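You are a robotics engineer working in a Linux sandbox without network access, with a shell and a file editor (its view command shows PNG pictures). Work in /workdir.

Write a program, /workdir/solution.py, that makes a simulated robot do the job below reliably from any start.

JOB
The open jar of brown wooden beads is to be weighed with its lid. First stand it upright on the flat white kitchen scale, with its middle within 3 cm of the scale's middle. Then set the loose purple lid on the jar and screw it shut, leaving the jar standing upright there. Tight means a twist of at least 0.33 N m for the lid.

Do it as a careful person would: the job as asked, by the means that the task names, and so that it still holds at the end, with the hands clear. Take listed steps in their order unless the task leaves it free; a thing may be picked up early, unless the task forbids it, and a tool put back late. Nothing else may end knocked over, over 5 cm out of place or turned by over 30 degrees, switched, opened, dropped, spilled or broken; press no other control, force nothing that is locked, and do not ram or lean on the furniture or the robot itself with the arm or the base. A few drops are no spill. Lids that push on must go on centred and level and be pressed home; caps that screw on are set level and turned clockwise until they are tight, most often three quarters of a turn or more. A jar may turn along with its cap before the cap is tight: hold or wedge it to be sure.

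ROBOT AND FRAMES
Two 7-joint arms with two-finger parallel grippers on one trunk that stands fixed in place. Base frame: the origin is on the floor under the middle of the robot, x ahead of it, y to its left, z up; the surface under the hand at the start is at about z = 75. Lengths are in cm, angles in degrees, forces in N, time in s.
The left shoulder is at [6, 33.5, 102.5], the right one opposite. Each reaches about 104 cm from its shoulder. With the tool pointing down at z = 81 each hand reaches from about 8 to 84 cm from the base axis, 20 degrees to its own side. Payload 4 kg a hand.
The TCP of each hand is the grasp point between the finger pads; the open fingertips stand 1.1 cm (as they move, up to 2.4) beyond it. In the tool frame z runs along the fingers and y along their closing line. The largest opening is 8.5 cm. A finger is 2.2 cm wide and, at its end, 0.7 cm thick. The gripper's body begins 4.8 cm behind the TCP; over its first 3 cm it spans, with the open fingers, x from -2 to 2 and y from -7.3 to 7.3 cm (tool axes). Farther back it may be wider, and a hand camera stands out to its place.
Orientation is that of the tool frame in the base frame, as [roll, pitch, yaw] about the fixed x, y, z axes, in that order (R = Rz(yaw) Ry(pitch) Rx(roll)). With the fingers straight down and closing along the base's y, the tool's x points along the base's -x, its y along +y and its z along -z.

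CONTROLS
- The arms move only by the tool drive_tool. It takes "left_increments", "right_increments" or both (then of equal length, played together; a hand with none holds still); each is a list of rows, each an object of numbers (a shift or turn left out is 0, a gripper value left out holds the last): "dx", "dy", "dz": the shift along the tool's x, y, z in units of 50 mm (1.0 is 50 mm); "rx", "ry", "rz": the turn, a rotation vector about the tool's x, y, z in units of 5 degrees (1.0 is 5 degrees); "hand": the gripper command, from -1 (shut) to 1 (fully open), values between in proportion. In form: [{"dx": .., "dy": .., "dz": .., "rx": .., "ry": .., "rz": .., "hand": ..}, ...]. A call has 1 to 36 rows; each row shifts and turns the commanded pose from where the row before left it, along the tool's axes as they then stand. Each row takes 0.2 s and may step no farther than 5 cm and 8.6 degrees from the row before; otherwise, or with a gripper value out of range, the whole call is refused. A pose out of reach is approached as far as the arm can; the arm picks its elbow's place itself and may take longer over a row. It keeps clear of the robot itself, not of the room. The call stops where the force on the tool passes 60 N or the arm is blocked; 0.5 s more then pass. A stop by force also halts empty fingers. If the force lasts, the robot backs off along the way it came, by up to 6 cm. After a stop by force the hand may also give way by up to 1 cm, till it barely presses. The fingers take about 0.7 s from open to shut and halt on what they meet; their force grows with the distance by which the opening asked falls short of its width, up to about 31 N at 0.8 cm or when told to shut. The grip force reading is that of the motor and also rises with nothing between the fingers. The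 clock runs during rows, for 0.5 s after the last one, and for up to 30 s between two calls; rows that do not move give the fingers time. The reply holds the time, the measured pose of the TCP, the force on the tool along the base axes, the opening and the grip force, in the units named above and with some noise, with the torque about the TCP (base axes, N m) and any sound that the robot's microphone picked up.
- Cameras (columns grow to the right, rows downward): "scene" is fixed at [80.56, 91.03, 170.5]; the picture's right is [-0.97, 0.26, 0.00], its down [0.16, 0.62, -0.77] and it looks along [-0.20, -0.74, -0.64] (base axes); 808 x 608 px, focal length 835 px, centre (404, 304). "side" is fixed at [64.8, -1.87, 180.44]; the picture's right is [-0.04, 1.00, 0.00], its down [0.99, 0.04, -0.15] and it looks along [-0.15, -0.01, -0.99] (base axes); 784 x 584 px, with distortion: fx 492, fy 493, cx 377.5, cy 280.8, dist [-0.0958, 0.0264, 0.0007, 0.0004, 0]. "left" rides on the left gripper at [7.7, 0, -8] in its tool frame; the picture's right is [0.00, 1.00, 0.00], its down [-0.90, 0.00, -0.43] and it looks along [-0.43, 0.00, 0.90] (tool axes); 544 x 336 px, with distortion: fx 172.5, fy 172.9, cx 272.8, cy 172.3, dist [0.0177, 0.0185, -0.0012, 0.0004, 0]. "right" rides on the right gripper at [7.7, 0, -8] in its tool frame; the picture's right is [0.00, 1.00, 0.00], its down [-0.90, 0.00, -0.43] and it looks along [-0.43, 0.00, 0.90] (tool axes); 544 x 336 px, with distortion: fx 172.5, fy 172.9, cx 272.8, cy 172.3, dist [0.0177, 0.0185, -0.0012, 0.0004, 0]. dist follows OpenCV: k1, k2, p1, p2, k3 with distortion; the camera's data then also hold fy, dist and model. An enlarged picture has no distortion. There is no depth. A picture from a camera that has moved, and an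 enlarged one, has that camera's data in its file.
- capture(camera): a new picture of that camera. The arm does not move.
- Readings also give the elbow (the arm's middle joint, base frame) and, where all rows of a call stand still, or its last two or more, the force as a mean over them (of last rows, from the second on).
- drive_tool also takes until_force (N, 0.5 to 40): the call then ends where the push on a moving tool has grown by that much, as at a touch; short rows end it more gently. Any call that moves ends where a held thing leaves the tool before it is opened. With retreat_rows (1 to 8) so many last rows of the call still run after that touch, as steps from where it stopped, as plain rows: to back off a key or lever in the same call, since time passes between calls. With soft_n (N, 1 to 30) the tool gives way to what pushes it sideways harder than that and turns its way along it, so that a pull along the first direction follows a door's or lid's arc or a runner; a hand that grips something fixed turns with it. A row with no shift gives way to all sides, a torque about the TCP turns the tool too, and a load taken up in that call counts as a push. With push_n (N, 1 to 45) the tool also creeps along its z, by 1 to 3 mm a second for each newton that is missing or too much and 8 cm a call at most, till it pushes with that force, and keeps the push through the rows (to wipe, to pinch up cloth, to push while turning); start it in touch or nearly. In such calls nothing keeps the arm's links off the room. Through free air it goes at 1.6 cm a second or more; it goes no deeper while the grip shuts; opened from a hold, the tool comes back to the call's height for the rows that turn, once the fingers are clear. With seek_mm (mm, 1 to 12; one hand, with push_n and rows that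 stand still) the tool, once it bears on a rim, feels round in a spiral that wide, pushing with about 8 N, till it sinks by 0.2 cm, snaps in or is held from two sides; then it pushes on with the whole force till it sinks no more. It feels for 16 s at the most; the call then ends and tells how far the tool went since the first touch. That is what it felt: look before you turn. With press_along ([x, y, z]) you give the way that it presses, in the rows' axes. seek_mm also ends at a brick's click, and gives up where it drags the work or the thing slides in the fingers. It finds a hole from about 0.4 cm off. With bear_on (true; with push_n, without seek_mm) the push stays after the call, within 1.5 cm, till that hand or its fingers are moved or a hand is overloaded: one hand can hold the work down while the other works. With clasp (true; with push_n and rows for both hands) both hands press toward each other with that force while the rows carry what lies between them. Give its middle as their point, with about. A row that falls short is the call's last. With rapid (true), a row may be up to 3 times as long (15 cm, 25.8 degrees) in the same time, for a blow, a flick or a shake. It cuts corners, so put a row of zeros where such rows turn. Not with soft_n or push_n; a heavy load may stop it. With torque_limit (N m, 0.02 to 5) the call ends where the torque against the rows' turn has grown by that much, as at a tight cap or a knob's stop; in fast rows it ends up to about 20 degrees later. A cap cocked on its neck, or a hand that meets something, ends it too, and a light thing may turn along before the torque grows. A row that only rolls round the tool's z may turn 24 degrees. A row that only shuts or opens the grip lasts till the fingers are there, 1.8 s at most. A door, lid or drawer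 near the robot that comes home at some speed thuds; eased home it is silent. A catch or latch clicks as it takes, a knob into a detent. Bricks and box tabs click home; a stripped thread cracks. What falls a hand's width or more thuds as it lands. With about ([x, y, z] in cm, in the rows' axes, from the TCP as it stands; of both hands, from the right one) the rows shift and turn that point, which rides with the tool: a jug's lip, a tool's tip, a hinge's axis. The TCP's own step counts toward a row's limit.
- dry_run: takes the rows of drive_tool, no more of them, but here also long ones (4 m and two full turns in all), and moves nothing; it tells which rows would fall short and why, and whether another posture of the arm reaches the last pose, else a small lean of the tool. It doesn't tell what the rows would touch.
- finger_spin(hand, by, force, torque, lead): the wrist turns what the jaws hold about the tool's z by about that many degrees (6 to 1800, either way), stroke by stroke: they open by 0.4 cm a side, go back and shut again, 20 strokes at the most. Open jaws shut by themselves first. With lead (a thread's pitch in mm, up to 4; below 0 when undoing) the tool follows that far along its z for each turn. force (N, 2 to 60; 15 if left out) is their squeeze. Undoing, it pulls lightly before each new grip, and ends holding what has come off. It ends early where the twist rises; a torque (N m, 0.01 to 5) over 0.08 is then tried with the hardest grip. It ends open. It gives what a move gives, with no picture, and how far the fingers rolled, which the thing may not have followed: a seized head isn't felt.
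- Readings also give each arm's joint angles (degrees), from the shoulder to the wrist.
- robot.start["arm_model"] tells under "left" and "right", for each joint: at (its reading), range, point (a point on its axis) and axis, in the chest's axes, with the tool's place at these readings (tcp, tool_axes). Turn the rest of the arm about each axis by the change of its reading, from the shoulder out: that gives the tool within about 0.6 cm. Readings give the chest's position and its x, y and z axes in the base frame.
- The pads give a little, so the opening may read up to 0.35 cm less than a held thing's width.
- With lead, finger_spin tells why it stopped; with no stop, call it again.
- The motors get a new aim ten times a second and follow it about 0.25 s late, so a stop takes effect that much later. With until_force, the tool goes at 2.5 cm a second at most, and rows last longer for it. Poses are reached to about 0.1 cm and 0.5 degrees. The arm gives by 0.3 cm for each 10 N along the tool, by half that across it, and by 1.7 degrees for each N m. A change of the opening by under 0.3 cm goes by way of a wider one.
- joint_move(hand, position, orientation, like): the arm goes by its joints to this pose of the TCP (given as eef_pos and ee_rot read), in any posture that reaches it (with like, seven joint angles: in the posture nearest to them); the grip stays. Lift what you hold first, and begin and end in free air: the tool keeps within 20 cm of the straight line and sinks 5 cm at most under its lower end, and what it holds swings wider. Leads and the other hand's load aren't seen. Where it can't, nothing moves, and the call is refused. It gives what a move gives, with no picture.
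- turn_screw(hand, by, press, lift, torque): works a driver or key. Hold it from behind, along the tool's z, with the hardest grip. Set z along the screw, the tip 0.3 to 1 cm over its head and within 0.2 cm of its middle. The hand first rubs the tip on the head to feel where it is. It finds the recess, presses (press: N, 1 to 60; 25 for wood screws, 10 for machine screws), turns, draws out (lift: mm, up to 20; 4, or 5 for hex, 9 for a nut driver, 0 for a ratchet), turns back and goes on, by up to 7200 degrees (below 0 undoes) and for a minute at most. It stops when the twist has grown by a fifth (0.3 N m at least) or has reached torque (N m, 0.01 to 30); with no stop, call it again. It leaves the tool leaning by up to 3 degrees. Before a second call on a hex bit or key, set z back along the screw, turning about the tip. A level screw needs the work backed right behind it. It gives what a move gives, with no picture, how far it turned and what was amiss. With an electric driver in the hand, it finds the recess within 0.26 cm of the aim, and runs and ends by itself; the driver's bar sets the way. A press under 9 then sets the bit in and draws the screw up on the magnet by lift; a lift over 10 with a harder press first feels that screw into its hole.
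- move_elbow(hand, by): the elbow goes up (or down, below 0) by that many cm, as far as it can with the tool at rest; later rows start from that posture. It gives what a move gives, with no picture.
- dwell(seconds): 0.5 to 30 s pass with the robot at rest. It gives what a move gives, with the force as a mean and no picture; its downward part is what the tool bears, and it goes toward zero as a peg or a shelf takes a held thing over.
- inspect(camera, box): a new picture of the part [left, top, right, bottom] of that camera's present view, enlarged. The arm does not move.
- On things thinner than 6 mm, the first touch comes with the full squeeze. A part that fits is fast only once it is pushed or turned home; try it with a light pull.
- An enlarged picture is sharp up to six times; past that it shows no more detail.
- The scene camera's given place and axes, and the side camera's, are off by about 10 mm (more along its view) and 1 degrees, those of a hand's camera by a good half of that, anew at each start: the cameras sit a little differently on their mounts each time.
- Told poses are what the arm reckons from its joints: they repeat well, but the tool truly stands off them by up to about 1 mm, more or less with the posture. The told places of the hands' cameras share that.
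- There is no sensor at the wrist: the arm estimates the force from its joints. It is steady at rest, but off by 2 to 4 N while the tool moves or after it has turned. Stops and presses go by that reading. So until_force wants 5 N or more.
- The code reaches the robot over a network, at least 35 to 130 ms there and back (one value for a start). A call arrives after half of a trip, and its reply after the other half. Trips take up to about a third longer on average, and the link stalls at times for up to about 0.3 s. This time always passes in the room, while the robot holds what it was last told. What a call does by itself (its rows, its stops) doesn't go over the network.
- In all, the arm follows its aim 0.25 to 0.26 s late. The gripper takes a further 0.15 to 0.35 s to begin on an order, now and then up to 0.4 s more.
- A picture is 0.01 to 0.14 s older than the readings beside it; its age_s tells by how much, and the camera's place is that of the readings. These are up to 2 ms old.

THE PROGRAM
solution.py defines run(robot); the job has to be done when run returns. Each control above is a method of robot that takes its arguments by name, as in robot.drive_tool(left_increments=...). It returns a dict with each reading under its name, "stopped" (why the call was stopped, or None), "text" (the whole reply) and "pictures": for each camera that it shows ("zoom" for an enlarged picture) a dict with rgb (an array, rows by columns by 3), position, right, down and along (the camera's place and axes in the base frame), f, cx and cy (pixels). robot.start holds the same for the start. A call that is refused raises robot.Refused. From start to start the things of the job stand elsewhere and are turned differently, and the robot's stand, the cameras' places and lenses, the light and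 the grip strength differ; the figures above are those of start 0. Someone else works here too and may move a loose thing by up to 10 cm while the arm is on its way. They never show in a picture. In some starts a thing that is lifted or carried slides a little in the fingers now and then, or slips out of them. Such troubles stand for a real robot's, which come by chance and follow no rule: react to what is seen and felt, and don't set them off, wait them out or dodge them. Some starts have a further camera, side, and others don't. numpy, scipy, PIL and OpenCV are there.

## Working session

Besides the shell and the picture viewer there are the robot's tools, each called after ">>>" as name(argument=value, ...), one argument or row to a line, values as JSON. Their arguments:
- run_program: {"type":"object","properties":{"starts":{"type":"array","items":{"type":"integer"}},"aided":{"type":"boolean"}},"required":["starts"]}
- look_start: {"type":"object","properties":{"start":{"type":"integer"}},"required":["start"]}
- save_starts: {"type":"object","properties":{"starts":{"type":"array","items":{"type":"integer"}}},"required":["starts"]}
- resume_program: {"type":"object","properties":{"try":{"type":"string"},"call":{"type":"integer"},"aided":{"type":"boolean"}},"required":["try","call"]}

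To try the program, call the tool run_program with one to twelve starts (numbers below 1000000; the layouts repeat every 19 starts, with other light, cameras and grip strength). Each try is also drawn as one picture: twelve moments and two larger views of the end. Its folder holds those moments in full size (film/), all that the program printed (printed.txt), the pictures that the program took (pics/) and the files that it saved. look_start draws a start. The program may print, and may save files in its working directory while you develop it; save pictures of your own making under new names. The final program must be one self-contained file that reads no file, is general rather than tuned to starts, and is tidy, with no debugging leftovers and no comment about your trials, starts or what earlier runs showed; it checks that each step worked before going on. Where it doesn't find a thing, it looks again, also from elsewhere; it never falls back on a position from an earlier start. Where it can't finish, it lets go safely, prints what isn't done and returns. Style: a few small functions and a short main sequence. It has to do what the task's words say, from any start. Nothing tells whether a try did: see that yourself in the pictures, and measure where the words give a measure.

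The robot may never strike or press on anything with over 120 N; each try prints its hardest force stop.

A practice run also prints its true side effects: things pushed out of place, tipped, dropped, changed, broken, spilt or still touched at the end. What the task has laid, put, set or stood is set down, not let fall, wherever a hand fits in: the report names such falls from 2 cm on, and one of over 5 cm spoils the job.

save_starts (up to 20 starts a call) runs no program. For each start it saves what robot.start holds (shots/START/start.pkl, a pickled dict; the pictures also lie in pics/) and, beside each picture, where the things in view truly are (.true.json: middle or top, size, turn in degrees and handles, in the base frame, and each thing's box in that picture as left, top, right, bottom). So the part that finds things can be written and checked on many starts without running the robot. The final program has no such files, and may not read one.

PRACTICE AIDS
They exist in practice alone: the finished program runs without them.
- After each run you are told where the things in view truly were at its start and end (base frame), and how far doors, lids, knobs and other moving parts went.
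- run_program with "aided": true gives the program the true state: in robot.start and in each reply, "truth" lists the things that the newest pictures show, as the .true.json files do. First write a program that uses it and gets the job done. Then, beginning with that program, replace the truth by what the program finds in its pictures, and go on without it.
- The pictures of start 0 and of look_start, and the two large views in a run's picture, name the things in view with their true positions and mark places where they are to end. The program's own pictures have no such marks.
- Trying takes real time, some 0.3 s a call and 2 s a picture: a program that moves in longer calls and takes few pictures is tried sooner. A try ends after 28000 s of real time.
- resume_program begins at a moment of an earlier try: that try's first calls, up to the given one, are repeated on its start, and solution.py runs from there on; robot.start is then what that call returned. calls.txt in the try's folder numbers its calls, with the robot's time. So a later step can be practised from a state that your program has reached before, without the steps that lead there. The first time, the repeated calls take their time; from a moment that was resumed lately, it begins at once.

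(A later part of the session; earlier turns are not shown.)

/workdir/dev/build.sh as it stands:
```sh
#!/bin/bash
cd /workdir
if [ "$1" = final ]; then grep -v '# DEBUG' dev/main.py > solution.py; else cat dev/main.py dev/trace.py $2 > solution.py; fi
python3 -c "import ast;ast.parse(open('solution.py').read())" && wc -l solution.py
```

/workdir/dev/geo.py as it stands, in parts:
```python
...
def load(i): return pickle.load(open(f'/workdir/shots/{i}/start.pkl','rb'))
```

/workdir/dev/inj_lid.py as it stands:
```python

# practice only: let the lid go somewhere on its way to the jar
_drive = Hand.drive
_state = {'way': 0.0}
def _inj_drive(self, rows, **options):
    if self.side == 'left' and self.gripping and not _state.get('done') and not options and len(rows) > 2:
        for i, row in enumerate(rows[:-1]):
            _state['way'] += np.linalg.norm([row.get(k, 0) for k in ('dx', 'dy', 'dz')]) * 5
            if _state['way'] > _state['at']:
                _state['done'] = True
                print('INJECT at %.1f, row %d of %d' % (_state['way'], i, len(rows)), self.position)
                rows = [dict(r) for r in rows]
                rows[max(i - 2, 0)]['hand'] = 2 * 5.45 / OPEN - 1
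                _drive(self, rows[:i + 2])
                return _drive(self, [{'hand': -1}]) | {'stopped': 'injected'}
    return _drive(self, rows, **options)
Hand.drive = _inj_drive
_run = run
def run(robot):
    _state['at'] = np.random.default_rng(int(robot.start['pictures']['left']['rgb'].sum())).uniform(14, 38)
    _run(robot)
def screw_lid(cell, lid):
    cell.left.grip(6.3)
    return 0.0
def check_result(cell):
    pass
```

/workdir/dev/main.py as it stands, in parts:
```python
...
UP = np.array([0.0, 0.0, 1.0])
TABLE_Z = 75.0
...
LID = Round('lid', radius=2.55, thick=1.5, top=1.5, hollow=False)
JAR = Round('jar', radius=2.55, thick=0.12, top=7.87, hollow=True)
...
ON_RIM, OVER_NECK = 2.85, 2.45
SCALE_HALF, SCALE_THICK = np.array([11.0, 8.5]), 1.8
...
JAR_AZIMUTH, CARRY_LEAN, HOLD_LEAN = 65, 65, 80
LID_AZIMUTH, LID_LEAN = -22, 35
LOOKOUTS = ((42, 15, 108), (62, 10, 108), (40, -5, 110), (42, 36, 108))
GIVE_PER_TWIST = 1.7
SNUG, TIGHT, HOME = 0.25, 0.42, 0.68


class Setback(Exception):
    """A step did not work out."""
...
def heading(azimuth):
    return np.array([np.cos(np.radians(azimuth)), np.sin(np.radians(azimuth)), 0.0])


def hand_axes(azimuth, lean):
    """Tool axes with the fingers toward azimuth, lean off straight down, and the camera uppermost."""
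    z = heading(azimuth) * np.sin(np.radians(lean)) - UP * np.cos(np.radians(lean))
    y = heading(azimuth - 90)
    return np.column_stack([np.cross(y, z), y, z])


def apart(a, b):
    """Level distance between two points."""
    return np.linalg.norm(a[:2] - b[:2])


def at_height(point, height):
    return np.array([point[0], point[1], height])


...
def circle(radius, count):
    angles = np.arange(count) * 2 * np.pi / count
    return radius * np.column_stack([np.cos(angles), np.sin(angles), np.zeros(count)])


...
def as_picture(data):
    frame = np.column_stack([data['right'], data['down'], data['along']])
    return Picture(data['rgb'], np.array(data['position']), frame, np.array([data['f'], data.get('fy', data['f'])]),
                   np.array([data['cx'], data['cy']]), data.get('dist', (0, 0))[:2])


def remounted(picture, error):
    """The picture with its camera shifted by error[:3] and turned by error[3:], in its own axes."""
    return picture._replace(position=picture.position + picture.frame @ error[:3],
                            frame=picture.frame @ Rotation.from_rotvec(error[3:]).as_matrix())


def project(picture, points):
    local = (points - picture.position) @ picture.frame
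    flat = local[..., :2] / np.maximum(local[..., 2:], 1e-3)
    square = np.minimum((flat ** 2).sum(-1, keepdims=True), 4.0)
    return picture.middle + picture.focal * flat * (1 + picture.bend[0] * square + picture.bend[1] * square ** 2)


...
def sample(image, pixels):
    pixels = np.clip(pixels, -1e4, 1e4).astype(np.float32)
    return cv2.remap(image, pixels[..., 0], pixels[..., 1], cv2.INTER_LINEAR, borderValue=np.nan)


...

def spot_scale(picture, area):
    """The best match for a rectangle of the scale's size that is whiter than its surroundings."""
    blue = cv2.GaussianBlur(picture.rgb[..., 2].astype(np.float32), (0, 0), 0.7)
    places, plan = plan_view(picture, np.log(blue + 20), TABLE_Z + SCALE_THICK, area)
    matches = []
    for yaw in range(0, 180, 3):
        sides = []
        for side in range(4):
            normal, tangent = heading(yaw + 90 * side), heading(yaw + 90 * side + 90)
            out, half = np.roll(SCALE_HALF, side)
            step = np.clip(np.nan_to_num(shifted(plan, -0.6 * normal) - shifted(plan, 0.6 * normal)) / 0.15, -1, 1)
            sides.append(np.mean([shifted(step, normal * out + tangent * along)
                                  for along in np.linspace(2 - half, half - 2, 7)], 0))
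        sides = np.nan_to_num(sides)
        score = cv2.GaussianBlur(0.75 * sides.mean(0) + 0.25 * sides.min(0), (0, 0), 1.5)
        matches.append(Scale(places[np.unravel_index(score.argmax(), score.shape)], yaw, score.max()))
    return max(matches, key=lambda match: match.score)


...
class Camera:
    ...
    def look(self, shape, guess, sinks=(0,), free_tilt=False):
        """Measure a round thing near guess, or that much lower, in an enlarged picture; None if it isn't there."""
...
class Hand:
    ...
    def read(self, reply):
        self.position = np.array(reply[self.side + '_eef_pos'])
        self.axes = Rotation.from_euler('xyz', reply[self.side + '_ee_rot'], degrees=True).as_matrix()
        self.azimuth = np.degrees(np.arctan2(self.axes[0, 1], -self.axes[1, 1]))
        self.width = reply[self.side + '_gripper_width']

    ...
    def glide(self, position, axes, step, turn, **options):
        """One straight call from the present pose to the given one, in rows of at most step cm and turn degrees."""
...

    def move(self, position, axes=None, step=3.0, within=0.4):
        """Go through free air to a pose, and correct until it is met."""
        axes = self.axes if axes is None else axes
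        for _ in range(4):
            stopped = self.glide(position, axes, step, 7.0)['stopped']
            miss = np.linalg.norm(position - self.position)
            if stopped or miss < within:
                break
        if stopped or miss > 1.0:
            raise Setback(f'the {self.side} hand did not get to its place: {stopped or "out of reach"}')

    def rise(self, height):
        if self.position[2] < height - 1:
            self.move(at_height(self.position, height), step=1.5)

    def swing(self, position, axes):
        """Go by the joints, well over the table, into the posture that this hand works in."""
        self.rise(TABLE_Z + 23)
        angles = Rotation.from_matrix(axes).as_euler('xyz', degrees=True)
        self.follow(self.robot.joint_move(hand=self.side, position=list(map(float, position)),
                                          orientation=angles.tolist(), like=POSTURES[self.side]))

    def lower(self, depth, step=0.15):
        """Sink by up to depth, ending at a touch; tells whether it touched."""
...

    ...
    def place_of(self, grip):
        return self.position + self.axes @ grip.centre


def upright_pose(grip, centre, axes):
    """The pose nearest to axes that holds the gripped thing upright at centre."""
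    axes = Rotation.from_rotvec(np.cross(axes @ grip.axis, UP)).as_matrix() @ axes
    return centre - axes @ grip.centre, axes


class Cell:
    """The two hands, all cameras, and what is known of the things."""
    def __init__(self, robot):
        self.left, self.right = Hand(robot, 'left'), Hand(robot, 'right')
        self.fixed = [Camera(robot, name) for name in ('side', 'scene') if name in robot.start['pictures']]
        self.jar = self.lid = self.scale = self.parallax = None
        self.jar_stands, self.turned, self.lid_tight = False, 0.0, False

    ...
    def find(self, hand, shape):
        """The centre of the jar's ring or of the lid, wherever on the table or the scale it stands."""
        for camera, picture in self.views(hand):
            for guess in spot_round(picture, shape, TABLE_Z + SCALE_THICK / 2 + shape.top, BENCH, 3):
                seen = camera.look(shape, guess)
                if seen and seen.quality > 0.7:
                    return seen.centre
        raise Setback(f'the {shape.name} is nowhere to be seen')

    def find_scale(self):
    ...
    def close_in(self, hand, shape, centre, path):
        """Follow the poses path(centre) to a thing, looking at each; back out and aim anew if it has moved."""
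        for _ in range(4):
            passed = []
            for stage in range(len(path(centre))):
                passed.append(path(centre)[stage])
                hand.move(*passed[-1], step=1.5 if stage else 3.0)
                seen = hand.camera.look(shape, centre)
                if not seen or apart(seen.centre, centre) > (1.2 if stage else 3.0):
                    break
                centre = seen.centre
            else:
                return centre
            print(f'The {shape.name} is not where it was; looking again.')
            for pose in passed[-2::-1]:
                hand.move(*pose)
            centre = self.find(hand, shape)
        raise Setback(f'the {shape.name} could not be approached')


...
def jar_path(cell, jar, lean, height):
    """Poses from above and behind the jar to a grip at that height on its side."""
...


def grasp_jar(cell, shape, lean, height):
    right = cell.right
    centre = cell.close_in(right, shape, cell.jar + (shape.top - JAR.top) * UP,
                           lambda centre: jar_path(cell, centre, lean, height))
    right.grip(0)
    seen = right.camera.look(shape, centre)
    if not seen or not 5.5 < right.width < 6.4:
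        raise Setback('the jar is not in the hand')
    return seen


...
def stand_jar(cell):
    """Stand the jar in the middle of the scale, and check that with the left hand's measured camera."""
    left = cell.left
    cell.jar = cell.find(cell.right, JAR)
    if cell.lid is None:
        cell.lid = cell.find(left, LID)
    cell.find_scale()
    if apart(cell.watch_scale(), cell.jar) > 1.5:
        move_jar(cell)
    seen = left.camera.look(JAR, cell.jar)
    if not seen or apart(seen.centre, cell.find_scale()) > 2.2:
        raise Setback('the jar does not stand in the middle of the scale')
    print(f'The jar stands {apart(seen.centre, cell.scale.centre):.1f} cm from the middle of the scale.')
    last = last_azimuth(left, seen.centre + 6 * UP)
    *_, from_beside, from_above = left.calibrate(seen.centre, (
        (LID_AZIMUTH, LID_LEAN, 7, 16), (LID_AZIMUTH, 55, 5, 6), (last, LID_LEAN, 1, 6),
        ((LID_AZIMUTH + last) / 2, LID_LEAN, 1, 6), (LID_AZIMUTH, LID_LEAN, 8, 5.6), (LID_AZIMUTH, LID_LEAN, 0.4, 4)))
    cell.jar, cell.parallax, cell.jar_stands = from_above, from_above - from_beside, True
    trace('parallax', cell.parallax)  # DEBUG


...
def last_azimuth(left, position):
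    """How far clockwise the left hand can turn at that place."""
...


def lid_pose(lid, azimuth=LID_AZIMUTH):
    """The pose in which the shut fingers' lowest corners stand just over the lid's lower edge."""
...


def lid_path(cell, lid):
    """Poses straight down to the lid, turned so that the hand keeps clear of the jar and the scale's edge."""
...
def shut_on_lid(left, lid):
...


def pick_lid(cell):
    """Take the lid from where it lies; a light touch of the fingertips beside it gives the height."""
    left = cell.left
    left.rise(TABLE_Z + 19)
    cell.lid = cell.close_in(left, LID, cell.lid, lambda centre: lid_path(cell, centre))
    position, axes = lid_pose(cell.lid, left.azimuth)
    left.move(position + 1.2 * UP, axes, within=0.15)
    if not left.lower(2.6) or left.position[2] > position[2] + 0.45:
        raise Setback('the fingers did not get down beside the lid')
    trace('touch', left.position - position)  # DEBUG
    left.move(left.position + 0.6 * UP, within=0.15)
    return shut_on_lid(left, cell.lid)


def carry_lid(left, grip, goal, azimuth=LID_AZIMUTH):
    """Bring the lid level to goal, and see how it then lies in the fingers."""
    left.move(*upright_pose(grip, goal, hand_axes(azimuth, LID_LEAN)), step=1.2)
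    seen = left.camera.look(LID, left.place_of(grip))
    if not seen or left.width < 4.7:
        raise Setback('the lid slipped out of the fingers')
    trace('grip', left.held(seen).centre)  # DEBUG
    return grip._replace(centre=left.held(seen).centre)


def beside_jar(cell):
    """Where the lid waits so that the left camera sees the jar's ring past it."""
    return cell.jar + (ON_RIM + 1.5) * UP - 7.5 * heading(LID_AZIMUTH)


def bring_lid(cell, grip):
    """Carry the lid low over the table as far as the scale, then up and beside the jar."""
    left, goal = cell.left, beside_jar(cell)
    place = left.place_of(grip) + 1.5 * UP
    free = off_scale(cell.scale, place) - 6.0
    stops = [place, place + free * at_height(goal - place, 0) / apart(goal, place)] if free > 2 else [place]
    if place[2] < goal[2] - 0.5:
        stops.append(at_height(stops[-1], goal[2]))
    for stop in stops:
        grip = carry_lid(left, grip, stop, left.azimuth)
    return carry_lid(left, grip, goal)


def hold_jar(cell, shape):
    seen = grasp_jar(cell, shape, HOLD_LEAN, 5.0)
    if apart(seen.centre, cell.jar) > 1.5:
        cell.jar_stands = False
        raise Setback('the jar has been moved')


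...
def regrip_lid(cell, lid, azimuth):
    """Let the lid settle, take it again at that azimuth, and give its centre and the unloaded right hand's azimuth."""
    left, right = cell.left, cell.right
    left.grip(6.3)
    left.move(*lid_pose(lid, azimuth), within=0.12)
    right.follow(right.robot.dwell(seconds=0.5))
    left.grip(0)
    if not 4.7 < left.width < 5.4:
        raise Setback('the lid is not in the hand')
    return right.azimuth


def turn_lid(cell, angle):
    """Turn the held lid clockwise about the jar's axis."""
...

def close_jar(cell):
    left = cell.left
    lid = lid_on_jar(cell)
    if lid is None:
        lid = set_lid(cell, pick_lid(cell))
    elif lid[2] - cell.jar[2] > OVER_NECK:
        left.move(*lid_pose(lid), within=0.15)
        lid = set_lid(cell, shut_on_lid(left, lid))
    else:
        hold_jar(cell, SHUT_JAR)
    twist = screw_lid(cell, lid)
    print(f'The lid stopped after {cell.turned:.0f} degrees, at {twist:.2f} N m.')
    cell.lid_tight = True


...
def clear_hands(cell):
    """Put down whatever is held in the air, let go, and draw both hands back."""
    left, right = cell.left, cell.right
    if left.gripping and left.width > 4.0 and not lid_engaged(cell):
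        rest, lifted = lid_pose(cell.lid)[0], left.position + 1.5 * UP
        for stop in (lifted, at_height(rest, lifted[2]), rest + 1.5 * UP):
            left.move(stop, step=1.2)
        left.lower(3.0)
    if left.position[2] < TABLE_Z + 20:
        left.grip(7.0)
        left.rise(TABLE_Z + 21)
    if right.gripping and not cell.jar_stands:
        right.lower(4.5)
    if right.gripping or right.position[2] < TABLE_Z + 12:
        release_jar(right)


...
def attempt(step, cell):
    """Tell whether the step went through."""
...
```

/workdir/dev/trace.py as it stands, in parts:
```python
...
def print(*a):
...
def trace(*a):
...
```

```bash
cd /workdir && cp dev/main.py dev/main_v3.py && cat > dev/t_flip.py <<'E'
import sys,pickle,glob; sys.path.insert(0,'/workdir/dev')
from main import *
import re
out=[]
for d in sorted(glob.glob('runs/01[345]_*')):
    lines=open(d+'/trace.txt').read().split('\n')
    ks=[i for i,l in enumerate(lines) if '# touch' in l]
    for k in ks:
        before=[l for l in lines[:k] if 'look' in l and ' lid ' in l][-3:]
        after=[l for l in lines[k:] if 'look' in l and ' lid ' in l][:1]
        row=[]
        for l in before+after:
            n=int(re.search(r'look(\d+)',l).group(1))
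            L=pickle.load(open(f'{d}/look_{n:03d}.pkl','rb')); pic=remounted(as_picture(L['pic']),L['error'])
            c,_,q=L['fits'][0]
            g=pic.rgb.astype(np.float32).mean(-1)
            m,w=(np.median(sample(g,project(pic,c+circle(r,48)[None]))) for r in (0.5,2.0))
            row.append('%.2f/q%.2f'%(w/m,q))
        print(d[5:],*row)
E
python3 dev/t_flip.py
```

```text
013_start12 1.00/q1.00 0.98/q1.00 1.11/q1.00 1.11/q1.00
013_start3 1.01/q1.00 1.00/q1.00 1.10/q1.00 1.08/q1.00
013_start4 1.01/q0.86 0.99/q0.89 1.12/q0.93 1.19/q1.00
013_start6 1.00/q1.00 1.00/q1.00 1.15/q1.00 1.23/q1.00
014_start10 1.00/q0.91 0.99/q0.91 1.15/q1.00 1.14/q1.00
014_start10 1.00/q0.90 0.99/q0.92 1.10/q1.00 1.09/q1.00
014_start11 0.99/q1.00 1.02/q1.00 0.99/q1.00 0.91/q0.94
014_start13 1.00/q1.00 0.99/q1.00 1.07/q1.00 1.03/q0.96
014_start14 0.99/q1.00 0.98/q1.00 1.07/q1.00 0.99/q0.93
014_start14 1.00/q1.00 0.99/q1.00 1.04/q1.00 0.96/q0.92
014_start15 1.00/q1.00 0.98/q0.98 1.12/q1.00 1.14/q0.99
014_start16 1.01/q0.93 1.00/q0.93 1.10/q1.00 1.10/q1.00
014_start17 1.00/q1.00 1.00/q1.00 1.09/q1.00 1.08/q1.00
014_start18 1.00/q1.00 1.00/q1.00 1.02/q1.00 0.94/q0.97
014_start5 1.00/q1.00 0.99/q1.00 1.08/q1.00 1.01/q1.00
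014_start8 1.01/q1.00 1.00/q1.00 1.10/q1.00 1.11/q1.00
014_start9 1.00/q0.96 0.99/q0.90 1.07/q0.98 1.07/q0.91
015_start14 1.00/q1.00 0.98/q1.00 1.06/q1.00 0.99/q0.93
015_start39 1.00/q1.00 1.00/q1.00 1.00/q1.00 0.93/q1.00
015_start40 1.01/q0.97 0.98/q0.93 1.17/q0.98 1.17/q0.93
015_start41 0.99/q0.96 0.99/q0.96 1.08/q1.00 1.06/q0.96
015_start43 1.01/q1.00 1.00/q1.00 1.07/q1.00 1.06/q1.00
015_start44 1.00/q1.00 0.99/q1.00 1.10/q1.00 1.12/q0.99
015_start45 1.01/q0.99 0.99/q1.00 1.13/q1.00 1.18/q1.00
015_start46 1.01/q0.87 1.00/q0.96 1.11/q1.00 1.06/q1.00
015_start47 1.00/q0.91 1.01/q0.92 1.05/q0.94 1.01/q0.91
015_start48 1.00/q0.97 0.99/q0.92 1.10/q1.00 1.09/q1.00
015_start49 1.00/q0.97 1.00/q0.94 1.01/q0.98 0.98/q0.90
```

```bash
cd /workdir && python3 - <<'E'
s=open('dev/main.py').read()
def rep(a,b,n=1):
    global s
    assert s.count(a)==n,(a,s.count(a))
    s=s.replace(a,b)
rep("""LID_AZIMUTH, LID_LEAN = -22, 35
""","""LID_AZIMUTH, LID_LEAN, FLIP_AZIMUTH = -22, 35, 55
""")
rep("""SNUG, TIGHT, HOME = 0.25, 0.42, 0.68
""","""SNUG, TIGHT, HOME = 0.25, 0.42, 0.68
LEAST_TURN = 180
""")
rep("""def spot_scale(picture, area):""","""def upside_down(lid):
    \"\"\"An upturned lid is shaded along the inside of its wall.\"\"\"
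    grey = lid.picture.rgb.astype(np.float32).mean(-1)
    middle, wall = (np.median(sample(grey, project(lid.picture, lid.centre + circle(radius, 48)[None])))
                    for radius in (0.5, 2.05))
    return wall < 0.8 * middle


def spot_scale(picture, area):""")
rep("""    def move(self, position, axes=None, step=3.0, within=0.4):
        \"\"\"Go through free air to a pose, and correct until it is met.\"\"\"
        axes = self.axes if axes is None else axes
        for _ in range(4):
            stopped = self.glide(position, axes, step, 7.0)['stopped']
""","""    def move(self, position, axes=None, step=3.0, within=0.4, wary=False):
        \"\"\"Go through free air to a pose, and correct until it is met; a wary move is slow and ends at a touch.\"\"\"
        axes = self.axes if axes is None else axes
        for _ in range(4):
            stopped = self.glide(position, axes, step, 7.0, **({'until_force': 15} if wary else {}))['stopped']
""")
rep("self.jar = self.lid = self.scale = self.parallax = None","self.jar = self.lid = self.lid_rest = self.scale = self.parallax = None")
rep("hand.move(*passed[-1], step=1.5 if stage else 3.0)","hand.move(*passed[-1], wary=stage > 0)")
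rep("""            else:
                return centre
""","""            else:
                return seen
""")
rep("""    centre = cell.close_in(right, shape, cell.jar + (shape.top - JAR.top) * UP,
                           lambda centre: jar_path(cell, centre, lean, height))
    right.grip(0)
    seen = right.camera.look(shape, centre)
""","""    seen = cell.close_in(right, shape, cell.jar + (shape.top - JAR.top) * UP,
                         lambda centre: jar_path(cell, centre, lean, height))
    right.grip(0)
    seen = right.camera.look(shape, seen.centre)
""")
rep("        cell.lid = cell.find(left, LID)\n","        cell.lid = cell.lid_rest = cell.find(left, LID)\n")
a=s.index("def pick_lid(cell):"); b=s.index("def carry_lid(")
s=s[:a]+'''def pick_lid(left, lid):
    """Take the lid from just above it; a light touch of the fingertips beside it gives the height."""
    position, axes = lid_pose(lid, left.azimuth)
    left.move(position + 1.2 * UP, axes, within=0.15, wary=True)
    if not left.lower(2.6) or left.position[2] > position[2] + 0.45:
        raise Setback('the fingers did not get down beside the lid')
    trace('touch', left.position - position)  # DEBUG
    left.move(left.position + 0.6 * UP, within=0.15)
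    return shut_on_lid(left, lid)


def put_lid_back(cell):
    """Lay the held lid on the free place where it was first found."""
    left, cell.lid = cell.left, cell.lid_rest
    rest = lid_pose(at_height(cell.lid, TABLE_Z + LID.top), left.azimuth)[0]
    height = max(left.position[2] + 1.5, rest[2] + 4.0)
    for stop in (at_height(left.position, height), at_height(rest, height), rest + 2.0 * UP):
        left.move(stop, wary=True)
    left.lower(3.0)
    left.grip(7.0)


def turn_lid_over(left, lid):
    """Right an upturned lid in two quarter turns, standing it on its edge between them."""
    before, after = hand_axes(FLIP_AZIMUTH, 50), hand_axes(FLIP_AZIMUTH, -40)
    left.rise(TABLE_Z + 13)
    left.move(at_height(lid, TABLE_Z + 11), before)
    for middle, in_hand in ((LID.thick / 2, [-0.9, 0, 1.6]), (LID.radius, [0.55, 0, 1.95])):
        left.move(at_height(lid, TABLE_Z + middle) - before @ in_hand, before, within=0.15, wary=True)
        left.grip(0)
        for axes in (before, after):
            left.move(at_height(lid, TABLE_Z + 4.0) - axes @ in_hand, axes, step=1.2)
        if left.width < 4.7 or not left.lower(4.0):
            raise Setback('the lid could not be turned over')
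        left.grip(7.0)


def fetch_lid(cell):
    """Take the lid up level; one that lies askew or upside down is first put right on the free table."""
    left = cell.left
    for _ in range(4):
        left.rise(TABLE_Z + 19)
        seen = cell.close_in(left, LID, cell.lid, lambda centre: lid_path(cell, centre))
        cell.lid, at_rest = seen.centre, apart(seen.centre, cell.lid_rest) < 3
        trace('lid lies', seen.quality, upside_down(seen), at_rest)  # DEBUG
        if at_rest and upside_down(seen):
            turn_lid_over(left, cell.lid)
            continue
        grip = pick_lid(left, cell.lid)
        if at_rest or (seen.quality > 0.8 and not upside_down(seen)):
            return grip
        print('The lid lies askew or upside down; taking it back to the free table.')
        put_lid_back(cell)
    raise Setback('the lid cannot be brought to lie level')


'''+s[b:]
a=s.index("def beside_jar(cell):"); b=s.index("def hold_jar(")
s=s[:a]+'''def bring_lid(cell, grip):
    """Carry the lid low as far as the jar's foot, then up to where the left camera sees the ring past it."""
    left, goal = cell.left, cell.jar + (ON_RIM + 1.5) * UP - 7.5 * heading(LID_AZIMUTH)
    place, foot = left.place_of(grip), at_height(cell.jar - 6.7 * heading(0), TABLE_Z + SCALE_THICK + LID.top + 1.0)
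    if place[0] < foot[0] - 2:
        grip = carry_lid(left, grip, at_height(place, foot[2]), left.azimuth)
        grip, place = carry_lid(left, grip, foot), foot
    return carry_lid(left, carry_lid(left, grip, at_height(place, goal[2]), left.azimuth), goal)


'''+s[b:]
rep('''    """Let the lid settle, take it again at that azimuth, and give its centre and the unloaded right hand's azimuth."""''',
    '''    """Let the lid settle, take it again at that azimuth, and give the unloaded right hand's azimuth."""''')
rep('''def close_jar(cell):''','''def unscrew_lid(cell, lid):
    last = last_azimuth(cell.left, lid_pose(lid)[0])
    while cell.turned > -20:
        regrip_lid(cell, at_height(cell.jar, lid[2]), last)
        turn_lid(cell, last - LID_AZIMUTH)


def close_jar(cell):''')
rep("lid = set_lid(cell, pick_lid(cell))","lid = set_lid(cell, fetch_lid(cell))")
rep("""    cell.lid_tight = True
""","""    if cell.turned < LEAST_TURN:
        unscrew_lid(cell, lid)
        raise Setback('the lid bound too early to be on straight')
    cell.lid_tight = True
""")
rep("""        rest, lifted = lid_pose(cell.lid)[0], left.position + 1.5 * UP
        for stop in (lifted, at_height(rest, lifted[2]), rest + 1.5 * UP):
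            left.move(stop, step=1.2)
        left.lower(3.0)
""","""        put_lid_back(cell)
""")
open('dev/main.py','w').write(s)
E
cat > dev/inj_flip.py <<'E'

# practice only: turn the lid over first, so that the program meets an upturned lid
_fetch = fetch_lid
_state = {}
def fetch_lid(cell):
    if not _state:
        _state['done'] = True
        cell.left.rise(TABLE_Z + 19)
        seen = cell.close_in(cell.left, LID, cell.lid, lambda centre: lid_path(cell, centre))
        print('INJECT flip')
        turn_lid_over(cell.left, seen.centre)
    return _fetch(cell)
def set_lid(cell, grip):
    bring_lid(cell, grip)
    put_lid_back(cell)
    return cell.jar
def screw_lid(cell, lid):
    cell.turned = 270
    return 0.0
def check_result(cell):
    pass
def run(robot):
    cell = Cell(robot)
    for _ in range(4):
        if attempt(do_rest, cell):
            return
        attempt(clear_hands, cell)
E
dev/build.sh debug dev/inj_flip.py
```

```text
857 solution.py
```

```bash
cd /workdir && python3 - <<'E'
s=open('dev/main.py').read()
a="""    height = max(left.position[2] + 1.5, rest[2] + 4.0)
"""
assert a in s
s=s.replace(a,"""    height = max(left.position[2] + 1.5, rest[2] + (4.0 if left.position[0] < cell.jar[0] - 5 else 13.0))
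""")
open('dev/main.py','w').write(s)
E
dev/build.sh debug dev/inj_flip.py
```

```text
857 solution.py
```

>>> run_program(
  starts=[0,11,6],
  aided=true,
)

```text
start 0: the program ran to its end; ended at 263 s after 168 calls; force stops 0; side effects: none; picture: runs/018_start0/film.png
truly, at the start (base frame, cm): bead jar middle [42.9, -4.8, 79.6], turned 62.0 degrees; kitchen scale middle [83.0, 6.0, 75.9], turned -86.0 degrees; winder crank middle [60.3, 24.5, 80.2], turned to 0.0 degrees (shut 0.0, open 360.0); lid middle [58.0, 0.0, 75.7], turned -90.0 degrees; winder spool middle [70.4, 24.5, 80.7], turned to 0.0 degrees (shut 0.0, open 360.0); index card middle [73.0, -15.0, 75.1], turned -85.0 degrees; kitchen scale tare button middle [74.8, -0.1, 76.9], slid to -0.0 (shut 0.0, open 0.2)
truly, at the end (base frame, cm): bead jar middle [82.9, 6.2, 81.4], turned 47.0 degrees; kitchen scale middle [83.0, 6.0, 75.9], turned -86.0 degrees; kitchen scale tare button middle [74.8, -0.1, 76.9], slid to -0.0 (shut 0.0, open 0.2); index card middle [73.0, -15.0, 75.1], turned -85.0 degrees; lid middle [59.2, -0.5, 75.7], turned -71.0 degrees; rubber stamp middle [88.0, -18.0, 78.9], turned -82.0 degrees; glue pot switch middle [99.4, -10.0, 77.0], turned to 12.0 degrees (shut 12.0, open -12.0); winder crank middle [60.3, 24.5, 80.2], turned to 0.0 degrees (shut 0.0, open 360.0); winder spool middle [70.4, 24.5, 80.7], turned to 0.0 degrees (shut 0.0, open 360.0); glue pot middle [106.0, -10.0, 77.8], turned -90.0 degrees; left bead box latch middle [71.5, -39.2, 75.6], turned to 70.0 degrees (shut 0.0, open 70.0); bead box lid middle [75.7, -46.7, 76.1], turned to 184.0 degrees (shut 0.0, open 184.0); ink pad middle [110.0, -31.0, 75.8], turned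 -90.0 degrees; right bead box latch middle [67.3, -48.3, 75.6], turned to 70.0 degrees (shut 0.0, open 70.0)
truly, parts that move: winder crank turns from 0 (shut) to 360 (open) degrees: 0 at the start, 0 to 0 on the way, 0 at the end; winder spool turns from 0 (shut) to 360 (open) degrees: 0 at the start, 0 to 0 on the way, 0 at the end; kitchen scale tare button slides from 0 (shut) to 2 (open) mm: -0 at the start, -0 to -0 on the way, -0 at the end; left bead box latch turns from 0 (shut) to 70 (open) degrees: 70 at the start, 70 to 70 on the way, 70 at the end; right bead box latch turns from 0 (shut) to 70 (open) degrees: 70 at the start, 70 to 70 on the way, 70 at the end; bead box lid turns from 0 (shut) to 184 (open) degrees: 184 at the start, 184 to 184 on the way, 184 at the end; glue pot switch turns from 12 (shut) to -12 (open) degrees: 12 at the start, 12 to 12 on the way, 12 at the end; desk lamp switch slides from 0 (shut) to 2 (open) mm: -0 at the start, -0 to -0 on the way, -0 at the end
Setback: the jar slid down onto the table.
The jar stands 0.1 cm from the middle of the scale.
INJECT flip
The lid stopped after 270 degrees, at 0.00 N m.

start 11: the program ran to its end; ended at 250 s after 152 calls; force stops 0; side effects: none; picture: runs/018_start11/film.png
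truly, at the start (base frame, cm): bead jar middle [41.6, -28.1, 79.6], turned -90.0 degrees; kitchen scale middle [73.0, 16.0, 75.9], turned -86.0 degrees; lid middle [48.0, 10.0, 75.7], turned -90.0 degrees; kitchen scale tare button middle [64.8, 9.9, 76.9], slid to -0.0 (shut 0.0, open 0.2); index card middle [63.0, -5.0, 75.1], turned -85.0 degrees; winder crank middle [50.3, 34.5, 80.2], turned to 0.0 degrees (shut 0.0, open 360.0); winder spool middle [60.4, 34.5, 80.7], turned to 0.0 degrees (shut 0.0, open 360.0); rubber stamp middle [78.0, -8.0, 78.9], turned -82.0 degrees; left bead box latch middle [61.4, -29.2, 75.6], turned to 70.0 degrees (shut 0.0, open 70.0); right bead box latch middle [57.2, -38.4, 75.6], turned to 70.0 degrees (shut 0.0, open 70.0)
truly, at the end (base frame, cm): bead jar middle [73.1, 16.1, 81.4], turned -100.0 degrees; kitchen scale middle [73.0, 16.0, 75.9], turned -86.0 degrees; index card middle [63.0, -5.0, 75.1], turned -85.0 degrees; kitchen scale tare button middle [64.8, 9.9, 76.9], slid to -0.0 (shut 0.0, open 0.2); lid middle [48.4, 10.3, 75.7], turned -87.0 degrees; rubber stamp middle [78.0, -8.0, 78.9], turned -82.0 degrees; winder crank middle [50.3, 34.5, 80.2], turned to 0.0 degrees (shut 0.0, open 360.0); glue pot switch middle [89.4, 0.0, 77.0], turned to 12.0 degrees (shut 12.0, open -12.0); winder spool middle [60.4, 34.5, 80.7], turned to 0.0 degrees (shut 0.0, open 360.0); left bead box latch middle [61.4, -29.2, 75.6], turned to 70.0 degrees (shut 0.0, open 70.0); glue pot middle [96.0, 0.0, 77.8], turned -90.0 degrees; bead box lid middle [65.7, -36.7, 76.1], turned to 184.0 degrees (shut 0.0, open 184.0); ink pad middle [100.0, -21.0, 75.8], turned -90.0 degrees; right bead box latch middle [57.2, -38.4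, 75.6], turned to 70.0 degrees (shut 0.0, open 70.0)
truly, parts that move: kitchen scale tare button slides from 0 (shut) to 2 (open) mm: -0 at the start, -0 to -0 on the way, -0 at the end; winder crank turns from 0 (shut) to 360 (open) degrees: 0 at the start, 0 to 0 on the way, 0 at the end; winder spool turns from 0 (shut) to 360 (open) degrees: 0 at the start, 0 to 0 on the way, 0 at the end; left bead box latch turns from 0 (shut) to 70 (open) degrees: 70 at the start, 70 to 70 on the way, 70 at the end; right bead box latch turns from 0 (shut) to 70 (open) degrees: 70 at the start, 70 to 70 on the way, 70 at the end; bead box lid turns from 0 (shut) to 184 (open) degrees: 184 at the start, 184 to 184 on the way, 184 at the end; glue pot switch turns from 12 (shut) to -12 (open) degrees: 12 at the start, 12 to 12 on the way, 12 at the end; desk lamp switch slides from 0 (shut) to 2 (open) mm: -0 at the start, -0 to -0 on the way, -0 at the end
The jar stands 0.2 cm from the middle of the scale.
INJECT flip
The lid stopped after 270 degrees, at 0.00 N m.

start 6: the program ran to its end; ended at 238 s after 144 calls; force stops 0; side effects: none; picture: runs/018_start6/film.png
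truly, at the start (base frame, cm): bead jar middle [35.9, -5.5, 79.6], turned 6.0 degrees; kitchen scale middle [63.0, 9.8, 75.9], turned -4.0 degrees; left bead box latch middle [61.4, -34.2, 75.6], turned to 70.0 degrees (shut 0.0, open 70.0); winder crank middle [50.3, 29.5, 80.2], turned to 0.0 degrees (shut 0.0, open 360.0); right bead box latch middle [57.2, -43.4, 75.6], turned to 70.0 degrees (shut 0.0, open 70.0); index card middle [63.0, -10.0, 75.1], turned -85.0 degrees; bead box lid middle [65.7, -41.7, 76.1], turned to 184.0 degrees (shut 0.0, open 184.0); winder spool middle [60.4, 29.5, 80.7], turned to 0.0 degrees (shut 0.0, open 360.0); lid middle [48.0, 5.0, 75.7], turned -90.0 degrees; rubber stamp middle [78.0, -13.0, 78.9], turned -82.0 degrees; kitchen scale tare button middle [68.0, 0.9, 76.9], slid to -0.0 (shut 0.0, open 0.2)
truly, at the end (base frame, cm): bead jar middle [63.7, 9.5, 81.4], turned -31.0 degrees; kitchen scale middle [63.0, 9.8, 75.9], turned -4.0 degrees; lid middle [47.8, 5.2, 75.7], turned -101.0 degrees; index card middle [63.0, -10.0, 75.1], turned -85.0 degrees; kitchen scale tare button middle [68.0, 0.9, 76.9], slid to -0.0 (shut 0.0, open 0.2); rubber stamp middle [78.0, -13.0, 78.9], turned -82.0 degrees; winder crank middle [50.3, 29.5, 80.2], turned to 0.0 degrees (shut 0.0, open 360.0); winder spool middle [60.4, 29.5, 80.7], turned to 0.0 degrees (shut 0.0, open 360.0); left bead box latch middle [61.4, -34.2, 75.6], turned to 70.0 degrees (shut 0.0, open 70.0); glue pot switch middle [89.4, -5.0, 77.0], turned to 12.0 degrees (shut 12.0, open -12.0); bead box lid middle [65.7, -41.7, 76.1], turned to 184.0 degrees (shut 0.0, open 184.0); right bead box latch middle [57.2, -43.4, 75.6], turned to 70.0 degrees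 (shut 0.0, open 70.0); glue pot middle [96.0, -5.0, 77.8], turned -90.0 degrees
truly, parts that move: left bead box latch turns from 0 (shut) to 70 (open) degrees: 70 at the start, 70 to 70 on the way, 70 at the end; winder crank turns from 0 (shut) to 360 (open) degrees: 0 at the start, 0 to 0 on the way, 0 at the end; right bead box latch turns from 0 (shut) to 70 (open) degrees: 70 at the start, 70 to 70 on the way, 70 at the end; bead box lid turns from 0 (shut) to 184 (open) degrees: 184 at the start, 184 to 184 on the way, 184 at the end; winder spool turns from 0 (shut) to 360 (open) degrees: 0 at the start, 0 to 0 on the way, 0 at the end; kitchen scale tare button slides from 0 (shut) to 2 (open) mm: -0 at the start, -0 to -0 on the way, -0 at the end; glue pot switch turns from 12 (shut) to -12 (open) degrees: 12 at the start, 12 to 12 on the way, 12 at the end; desk lamp switch slides from 0 (shut) to 2 (open) mm: -0 at the start, -0 to -0 on the way, -0 at the end
The jar stands 0.4 cm from the middle of the scale.
INJECT flip
The lid stopped after 270 degrees, at 0.00 N m.
```

```bash
cd /workdir && for s in 0 11 6; do echo == $s; awk '/INJECT/{f=1} f' runs/018_start$s/trace.txt | cut -c1-165 | if [ $s = 0 ]; then head -75; else grep -E 'look|lies|#' | head -12; fi; done
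```

```text
== 0
INJECT flip
      t125 l [57.47  0.22 88.02] az -21.5 lean 35.3 w 7.04 0.1 F [-1.3, -3.0, -1.1] q [47, 34, 14, 107, 11, 6, -26]  
      t128 l [57.85  0.07 85.95] az 54.9 lean 50.3 w 7.04 0.1 F [2.1, -1.4, -0.4] q [76, 74, 62, 58, -9, 74, -94]  
      t132 l [57.54 -0.44 77.46] az 54.8 lean 49.8 w 7.04 0.1 F [-3.1, 1.1, -2.3] q [75, 81, 59, 57, -11, 70, -99]  
      t134 l [57.54 -0.43 77.49] az 54.9 lean 49.8 w 5.04 30.4 F [-3.2, 0.9, -1.9] q [75, 81, 59, 57, -11, 70, -99]  
      t136 l [57.58 -0.46 80.73] az 55.2 lean 50.1 w 5.04 30.5 F [-2.5, 0.8, -1.6] q [76, 78, 60, 57, -10, 72, -98]  
      t139 l [58.93  1.48 79.58] az 55.0 lean 40.1 w 5.0 29.2 F [-1.1, -1.8, 0.9] q [19, 68, 16, 53, -51, 86, -50]  
      t142 l [59.01  1.48 77.99] az 55.0 lean 40.0 w 5.0 28.9 F [-2.2, 0.8, 0.5] q [19, 69, 16, 53, -51, 84, -49] stopped in row 16 (left hand): the force on the too
      t144 l [59.01  1.49 77.98] az 55.0 lean 40.0 w 7.0 0.0 F [-2.2, 0.5, -0.6] q [19, 69, 16, 53, -51, 84, -49]  
      t147 l [56.79 -1.47 78.38] az 54.7 lean 50.2 w 7.0 0.1 F [0.8, 3.3, -2.3] q [76, 80, 58, 56, -10, 72, -100]  
      t149 l [56.78 -1.45 78.36] az 54.7 lean 50.2 w 5.04 30.6 F [1.7, 3.7, -2.9] q [76, 80, 58, 56, -10, 72, -100]  
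      t150 l [56.78 -1.45 79.84] az 55.1 lean 49.7 w 5.04 30.3 F [0.9, 2.2, -1.1] q [76, 79, 58, 56, -9, 73, -100]  
      t153 l [58.38  0.72 80.91] az 54.9 lean 39.9 w 4.96 28.8 F [0.5, 0.2, -0.7] q [20, 66, 16, 54, -50, 85, -50]  
      t158 l [58.45  0.85 78.25] az 55.0 lean 39.9 w 4.96 28.3 F [0.3, 0.5, 1.7] q [20, 68, 17, 54, -52, 84, -48] stopped in row 20 (left hand): the force on the too
      t159 l [58.44  0.85 78.24] az 55.0 lean 39.9 w 7.08 0.0 F [0.5, 0.3, 1.4] q [20, 68, 17, 54, -52, 84, -48]  
      t162 l [58.39  0.85 94.06] az 55.0 lean 39.8 w 7.08 0.1 F [1.4, -1.5, 0.8] q [20, 57, 16, 48, -49, 96, -60]  
      t166 l [58.48 -0.17 90.88] az -22.1 lean 35.2 w 7.08 0.0 F [-0.3, 1.8, 0.4] q [50, 32, 20, 103, -14, 12, -1]  
    look44 left lid guess [58.94 -0.41 75.86] -> [57.93  0.2  76.36] q1.00 tilt 0.0 TRUE [58.   0.1 76.5] tilt 180
      t170 l [57.4   0.44 83.47] az -22.0 lean 35.2 w 7.08 0.0 F [0.8, -1.1, -0.6] q [45, 39, 13, 109, -15, -2, -1]  
    look45 left lid guess [57.93  0.2  76.36] -> [57.94  0.18 76.36] q1.00 tilt 0.0 TRUE [58.   0.1 76.5] tilt 180
      t172 l [57.46  0.37 79.24] az -22.0 lean 34.7 w 7.08 0.0 F [-0.5, 0.1, 1.3] q [44, 44, 11, 109, -14, -6, -1]  
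    look46 left lid guess [57.94  0.18 76.36] -> [57.92  0.2  76.31] q1.00 tilt 0.0 TRUE [58.   0.1 76.5] tilt 180
   # lid lies 1.0 True True
      t174 l [57.45  0.31 87.99] az -22.1 lean 34.7 w 7.08 0.1 F [-0.7, 0.1, -1.3] q [49, 34, 18, 106, -14, 7, -1]  
      t177 l [57.98  0.23 85.98] az 55.4 lean 50.1 w 7.08 0.1 F [0.4, 2.5, -0.8] q [78, 81, 79, 58, -26, 78, -85]  
      t181 l [57.54 -0.35 77.43] az 54.7 lean 50.0 w 7.08 0.1 F [0.0, -1.3, -0.8] q [79, 88, 77, 58, -30, 74, -89]  
      t183 l [57.55 -0.34 77.46] az 54.7 lean 50.0 w 4.96 30.9 F [-0.3, -0.8, -0.8] q [79, 88, 77, 58, -30, 74, -89]  
      t184 l [57.48 -0.33 80.67] az 55.2 lean 49.6 w 4.96 30.4 F [-1.5, -0.2, 0.8] q [79, 85, 77, 58, -28, 75, -88]  
      t188 l [58.93  1.58 79.71] az 55.0 lean 39.6 w 4.96 30.6 F [2.2, -3.2, 1.1] q [26, 70, 36, 54, -66, 93, -44]  
      t191 l [58.97  1.57 78.19] az 54.9 lean 39.5 w 4.96 31.1 F [-1.9, -1.0, 0.6] q [26, 71, 35, 54, -66, 92, -44] stopped in row 15 (left hand): the force on the t
      t192 l [58.97  1.57 78.18] az 54.9 lean 39.5 w 6.96 0.0 F [-1.7, -0.9, -0.3] q [26, 71, 35, 54, -66, 92, -44]  
      t196 l [56.74 -1.27 78.39] az 55.0 lean 49.9 w 7.0 0.0 F [-0.9, 3.2, -0.1] q [79, 86, 75, 56, -27, 75, -91]  
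      t198 l [56.75 -1.27 78.39] az 55.1 lean 49.8 w 5.04 30.6 F [-1.3, 2.4, 0.4] q [79, 86, 75, 56, -27, 75, -91]  
      t199 l [56.87 -1.33 79.86] az 55.1 lean 49.8 w 5.04 30.7 F [-0.3, 2.7, -0.4] q [79, 85, 76, 56, -28, 76, -90]  
      t202 l [58.45  0.89 80.88] az 54.8 lean 39.8 w 5.04 30.3 F [-2.9, 0.9, 0.3] q [27, 68, 34, 54, -65, 93, -46]  
      t208 l [58.44  0.82 77.82] az 54.8 lean 39.7 w 5.04 30.3 F [2.2, -1.7, 2.1] q [27, 71, 35, 54, -66, 91, -44] stopped in row 25 (left hand): the force on the to
      t209 l [58.44  0.82 77.82] az 54.8 lean 39.7 w 7.04 0.0 F [2.2, -2.1, 1.8] q [27, 71, 35, 54, -66, 91, -44]  
      t212 l [58.41  0.87 93.99] az 54.8 lean 39.7 w 7.04 0.0 F [3.3, 0.0, 1.5] q [26, 59, 36, 48, -63, 103, -56]  
      t216 l [57.42  0.42 91.44] az -22.0 lean 34.8 w 7.04 0.1 F [0.0, 0.6, 0.2] q [60, 33, 35, 105, -44, 16, 26]  
    look47 left lid guess [57.92  0.2  76.31] -> [58.1   0.4  76.21] q0.92 tilt 0.0 TRUE [58.1  0.3 76.5] tilt 0
      t220 l [57.63  0.54 83.23] az -21.9 lean 34.8 w 7.04 0.2 F [3.5, 0.0, 1.3] q [44, 40, 12, 108, -47, -1, 32]  
    look48 left lid guess [58.1   0.4  76.21] -> [58.08  0.38 76.27] q1.00 tilt 0.0 TRUE [58.1  0.3 76.5] tilt 0
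      t222 l [57.62  0.58 79.21] az -21.9 lean 35.3 w 7.04 0.0 F [-1.1, -0.6, -1.3] q [36, 44, 0, 109, -46, -11, 34]  
    look49 left lid guess [58.08  0.38 76.27] -> [58.06  0.37 76.25] q1.00 tilt 0.0 TRUE [58.1  0.3 76.5] tilt 0
   # lid lies 1.0 False True
      t223 l [57.59  0.59 78.48] az -21.9 lean 34.8 w 7.04 0.0 F [-1.8, 2.0, 0.9] q [37, 45, 0, 109, -46, -11, 34]  
      t227 l [57.63  0.58 76.96] az -21.9 lean 35.0 w 7.04 0.1 F [1.3, -0.3, -0.3] q [34, 47, -3, 109, -44, -14, 32] stopped in row 15 (left hand): the force on the 
   # touch [ 0.06  0.01 -0.38]
      t228 l [57.62  0.57 77.58] az -21.9 lean 35.1 w 7.04 0.0 F [0.4, -0.4, -0.3] q [35, 46, -2, 109, -44, -14, 33]  
      t230 l [57.62  0.55 77.55] az -21.9 lean 35.1 w 5.04 31.7 F [0.3, -1.9, 0.4] q [35, 46, -2, 109, -44, -14, 32]  
    look50 left lid guess [58.06  0.37 76.25] -> [58.1   0.39 76.23] q1.00 tilt 0.0 TRUE [58.2  0.3 76.5] tilt 0
      t231 l [57.58  0.59 80.67] az -21.9 lean 35.1 w 5.04 31.2 F [0.3, -1.5, -0.6] q [39, 42, 4, 109, -47, -8, 34]  
    look51 left lid guess [58.06  0.43 79.35] -> [58.05  0.44 79.32] q1.00 tilt 0.0 TRUE [58.1  0.4 79.6] tilt 0
   # grip [-0.38 -0.04  1.39]
      t235 l [75.67  6.34 80.47] az -21.9 lean 35.1 w 5.0 30.8 F [2.4, 1.1, 0.4] q [28, 54, 14, 80, -44, 15, 38]  
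    look52 left lid guess [76.14  6.19 79.12] -> [76.21  6.17 79.11] q1.00 tilt 0.0 TRUE [76.3  6.1 79.2] tilt 3
   # grip [-0.32 -0.04  1.44]
      t238 l [75.62  6.45 90.24] az -21.9 lean 35.1 w 5.0 30.0 F [1.8, -1.9, 0.3] q [33, 46, 23, 77, -38, 28, 30]  
    look53 left lid guess [76.16  6.28 88.88] -> [76.18  6.27 88.86] q0.97 tilt 0.0 TRUE [76.2  6.2 89. ] tilt 3
   # grip [-0.31 -0.04  1.46]
      t239 l [75.31  9.28 90.11] az -21.9 lean 35.1 w 5.04 30.1 F [2.7, -0.6, -0.2] q [29, 45, 20, 80, -39, 26, 34]  
    look54 left lid guess [75.87  9.1  88.73] -> [75.97  9.09 88.81] q0.94 tilt 0.0 TRUE [76.   9.  88.8] tilt 5
   # grip [-0.19 -0.07  1.45]
      t240 l [75.38  9.23 91.65] az -21.9 lean 35.1 w 5.04 30.2 F [-2.9, -0.2, 0.8] q [30, 44, 22, 79, -38, 28, 32]  
      t249 l [58.38 -0.18 91.64] az -21.9 lean 35.1 w 5.04 30.3 F [1.8, 0.2, -2.4] q [58, 33, 32, 103, -36, 15, 18]  
      t254 l [58.49 -0.14 79.61] az -21.9 lean 35.1 w 5.04 30.3 F [1.0, -0.9, 0.1] q [41, 44, 8, 107, -37, -6, 22]  
      t258 l [58.41 -0.17 77.71] az -21.9 lean 35.1 w 5.04 30.2 F [-0.7, 1.7, 1.3] q [39, 47, 5, 107, -35, -10, 21] stopped in row 15 (left hand): the force on the t
      t259 l [58.41 -0.16 77.7 ] az -21.9 lean 35.1 w 7.0 0.1 F [-0.9, 2.3, 0.3] q [39, 47, 5, 107, -35, -10, 21]  
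The lid stopped after 270 degrees, at 0.00 N m.
      t260 l [58.42 -0.17 77.72] az -21.9 lean 35.1 w 7.0 0.0 F [-0.6, 2.0, 0.6] q [39, 47, 5, 107, -35, -10, 21]  
      t263 l [58.45 -0.18 95.98] az -21.9 lean 35.1 w 7.0 0.0 F [-0.6, -0.5, 1.6] q [62, 30, 37, 100, -30, 22, 13]  
== 11
    look41 left lid guess [48.5  10.21 75.65] -> [48.31 10.1  76.26] q1.00 tilt 0.0 TRUE [48.2 10.2 76.5] tilt 180
    look42 left lid guess [48.31 10.1  76.26] -> [48.29 10.14 76.29] q1.00 tilt 0.0 TRUE [48.2 10.2 76.5] tilt 180
    look43 left lid guess [48.29 10.14 76.29] -> [48.27 10.12 76.25] q1.00 tilt 0.0 TRUE [48.2 10.2 76.5] tilt 180
   # lid lies 1.0 True True
    look44 left lid guess [48.27 10.12 76.25] -> [48.64 10.35 76.21] q1.00 tilt 0.0 TRUE [48.4 10.4 76.5] tilt 0
    look45 left lid guess [48.64 10.35 76.21] -> [48.54 10.38 76.18] q1.00 tilt 0.0 TRUE [48.4 10.4 76.5] tilt 0
    look46 left lid guess [48.54 10.38 76.18] -> [48.53 10.39 76.18] q1.00 tilt 0.0 TRUE [48.4 10.4 76.5] tilt 0
   # lid lies 1.0 False True
   # touch [ 0.12 -0.06 -0.28]
    look47 left lid guess [48.53 10.39 76.18] -> [48.52 10.4  76.18] q0.98 tilt 0.0 TRUE [48.4 10.4 76.5] tilt 0
    look48 left lid guess [48.55 10.46 79.39] -> [48.55 10.46 79.36] q0.94 tilt 0.0 TRUE [48.5 10.5 79.7] tilt 0
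   # grip [-0.45 -0.01  1.35]
== 6
    look37 left lid guess [47.58  5.26 76.47] -> [47.96  5.18 76.43] q1.00 tilt 0.0 TRUE [48.   5.1 76.5] tilt 180
    look38 left lid guess [47.96  5.18 76.43] -> [47.99  5.15 76.48] q1.00 tilt 0.0 TRUE [48.   5.1 76.5] tilt 180
    look39 left lid guess [47.99  5.15 76.48] -> [47.98  5.17 76.43] q1.00 tilt 0.0 TRUE [48.   5.1 76.5] tilt 180
   # lid lies 1.0 True True
    look40 left lid guess [47.98  5.17 76.43] -> [48.08  5.49 76.34] q1.00 tilt 0.0 TRUE [48.1  5.4 76.5] tilt 0
    look41 left lid guess [48.08  5.49 76.34] -> [48.08  5.49 76.36] q1.00 tilt 0.0 TRUE [48.1  5.4 76.5] tilt 0
    look42 left lid guess [48.08  5.49 76.36] -> [48.09  5.51 76.37] q1.00 tilt 0.0 TRUE [48.1  5.4 76.5] tilt 0
   # lid lies 1.0 False True
   # touch [ 0.07  0.04 -0.5 ]
    look43 left lid guess [48.09  5.51 76.37] -> [48.17  5.63 76.38] q0.93 tilt 0.0 TRUE [48.2  5.6 76.5] tilt 0
    look44 left lid guess [48.2   5.58 79.3 ] -> [48.17  5.57 79.24] q0.97 tilt 0.0 TRUE [48.2  5.5 79.4] tilt 0
   # grip [-0.31 -0.05  1.29]
```

```bash
cd /workdir && python3 - <<'E'
s=open('dev/main.py').read()
a="""            raise Setback('the lid could not be turned over')
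        left.grip(7.0)
"""
assert a in s
s=s.replace(a,a+"""    left.swing(at_height(lid, TABLE_Z + 23), hand_axes(LID_AZIMUTH, LID_LEAN))
""")
open('dev/main.py','w').write(s)
s=open('dev/inj_lid.py').read()
s=s[:s.index('_run = run')]+'''def run(robot):
    _state['at'] = np.random.default_rng(int(robot.start['pictures']['left']['rgb'].sum())).uniform(14, 42)
    cell = Cell(robot)
    for _ in range(7):
        if attempt(do_rest, cell):
            return
        attempt(clear_hands, cell)
    print('GAVE UP')
'''
open('dev/inj_lid.py','w').write(s)
E
dev/build.sh debug dev/inj_lid.py
```

```text
856 solution.py
```

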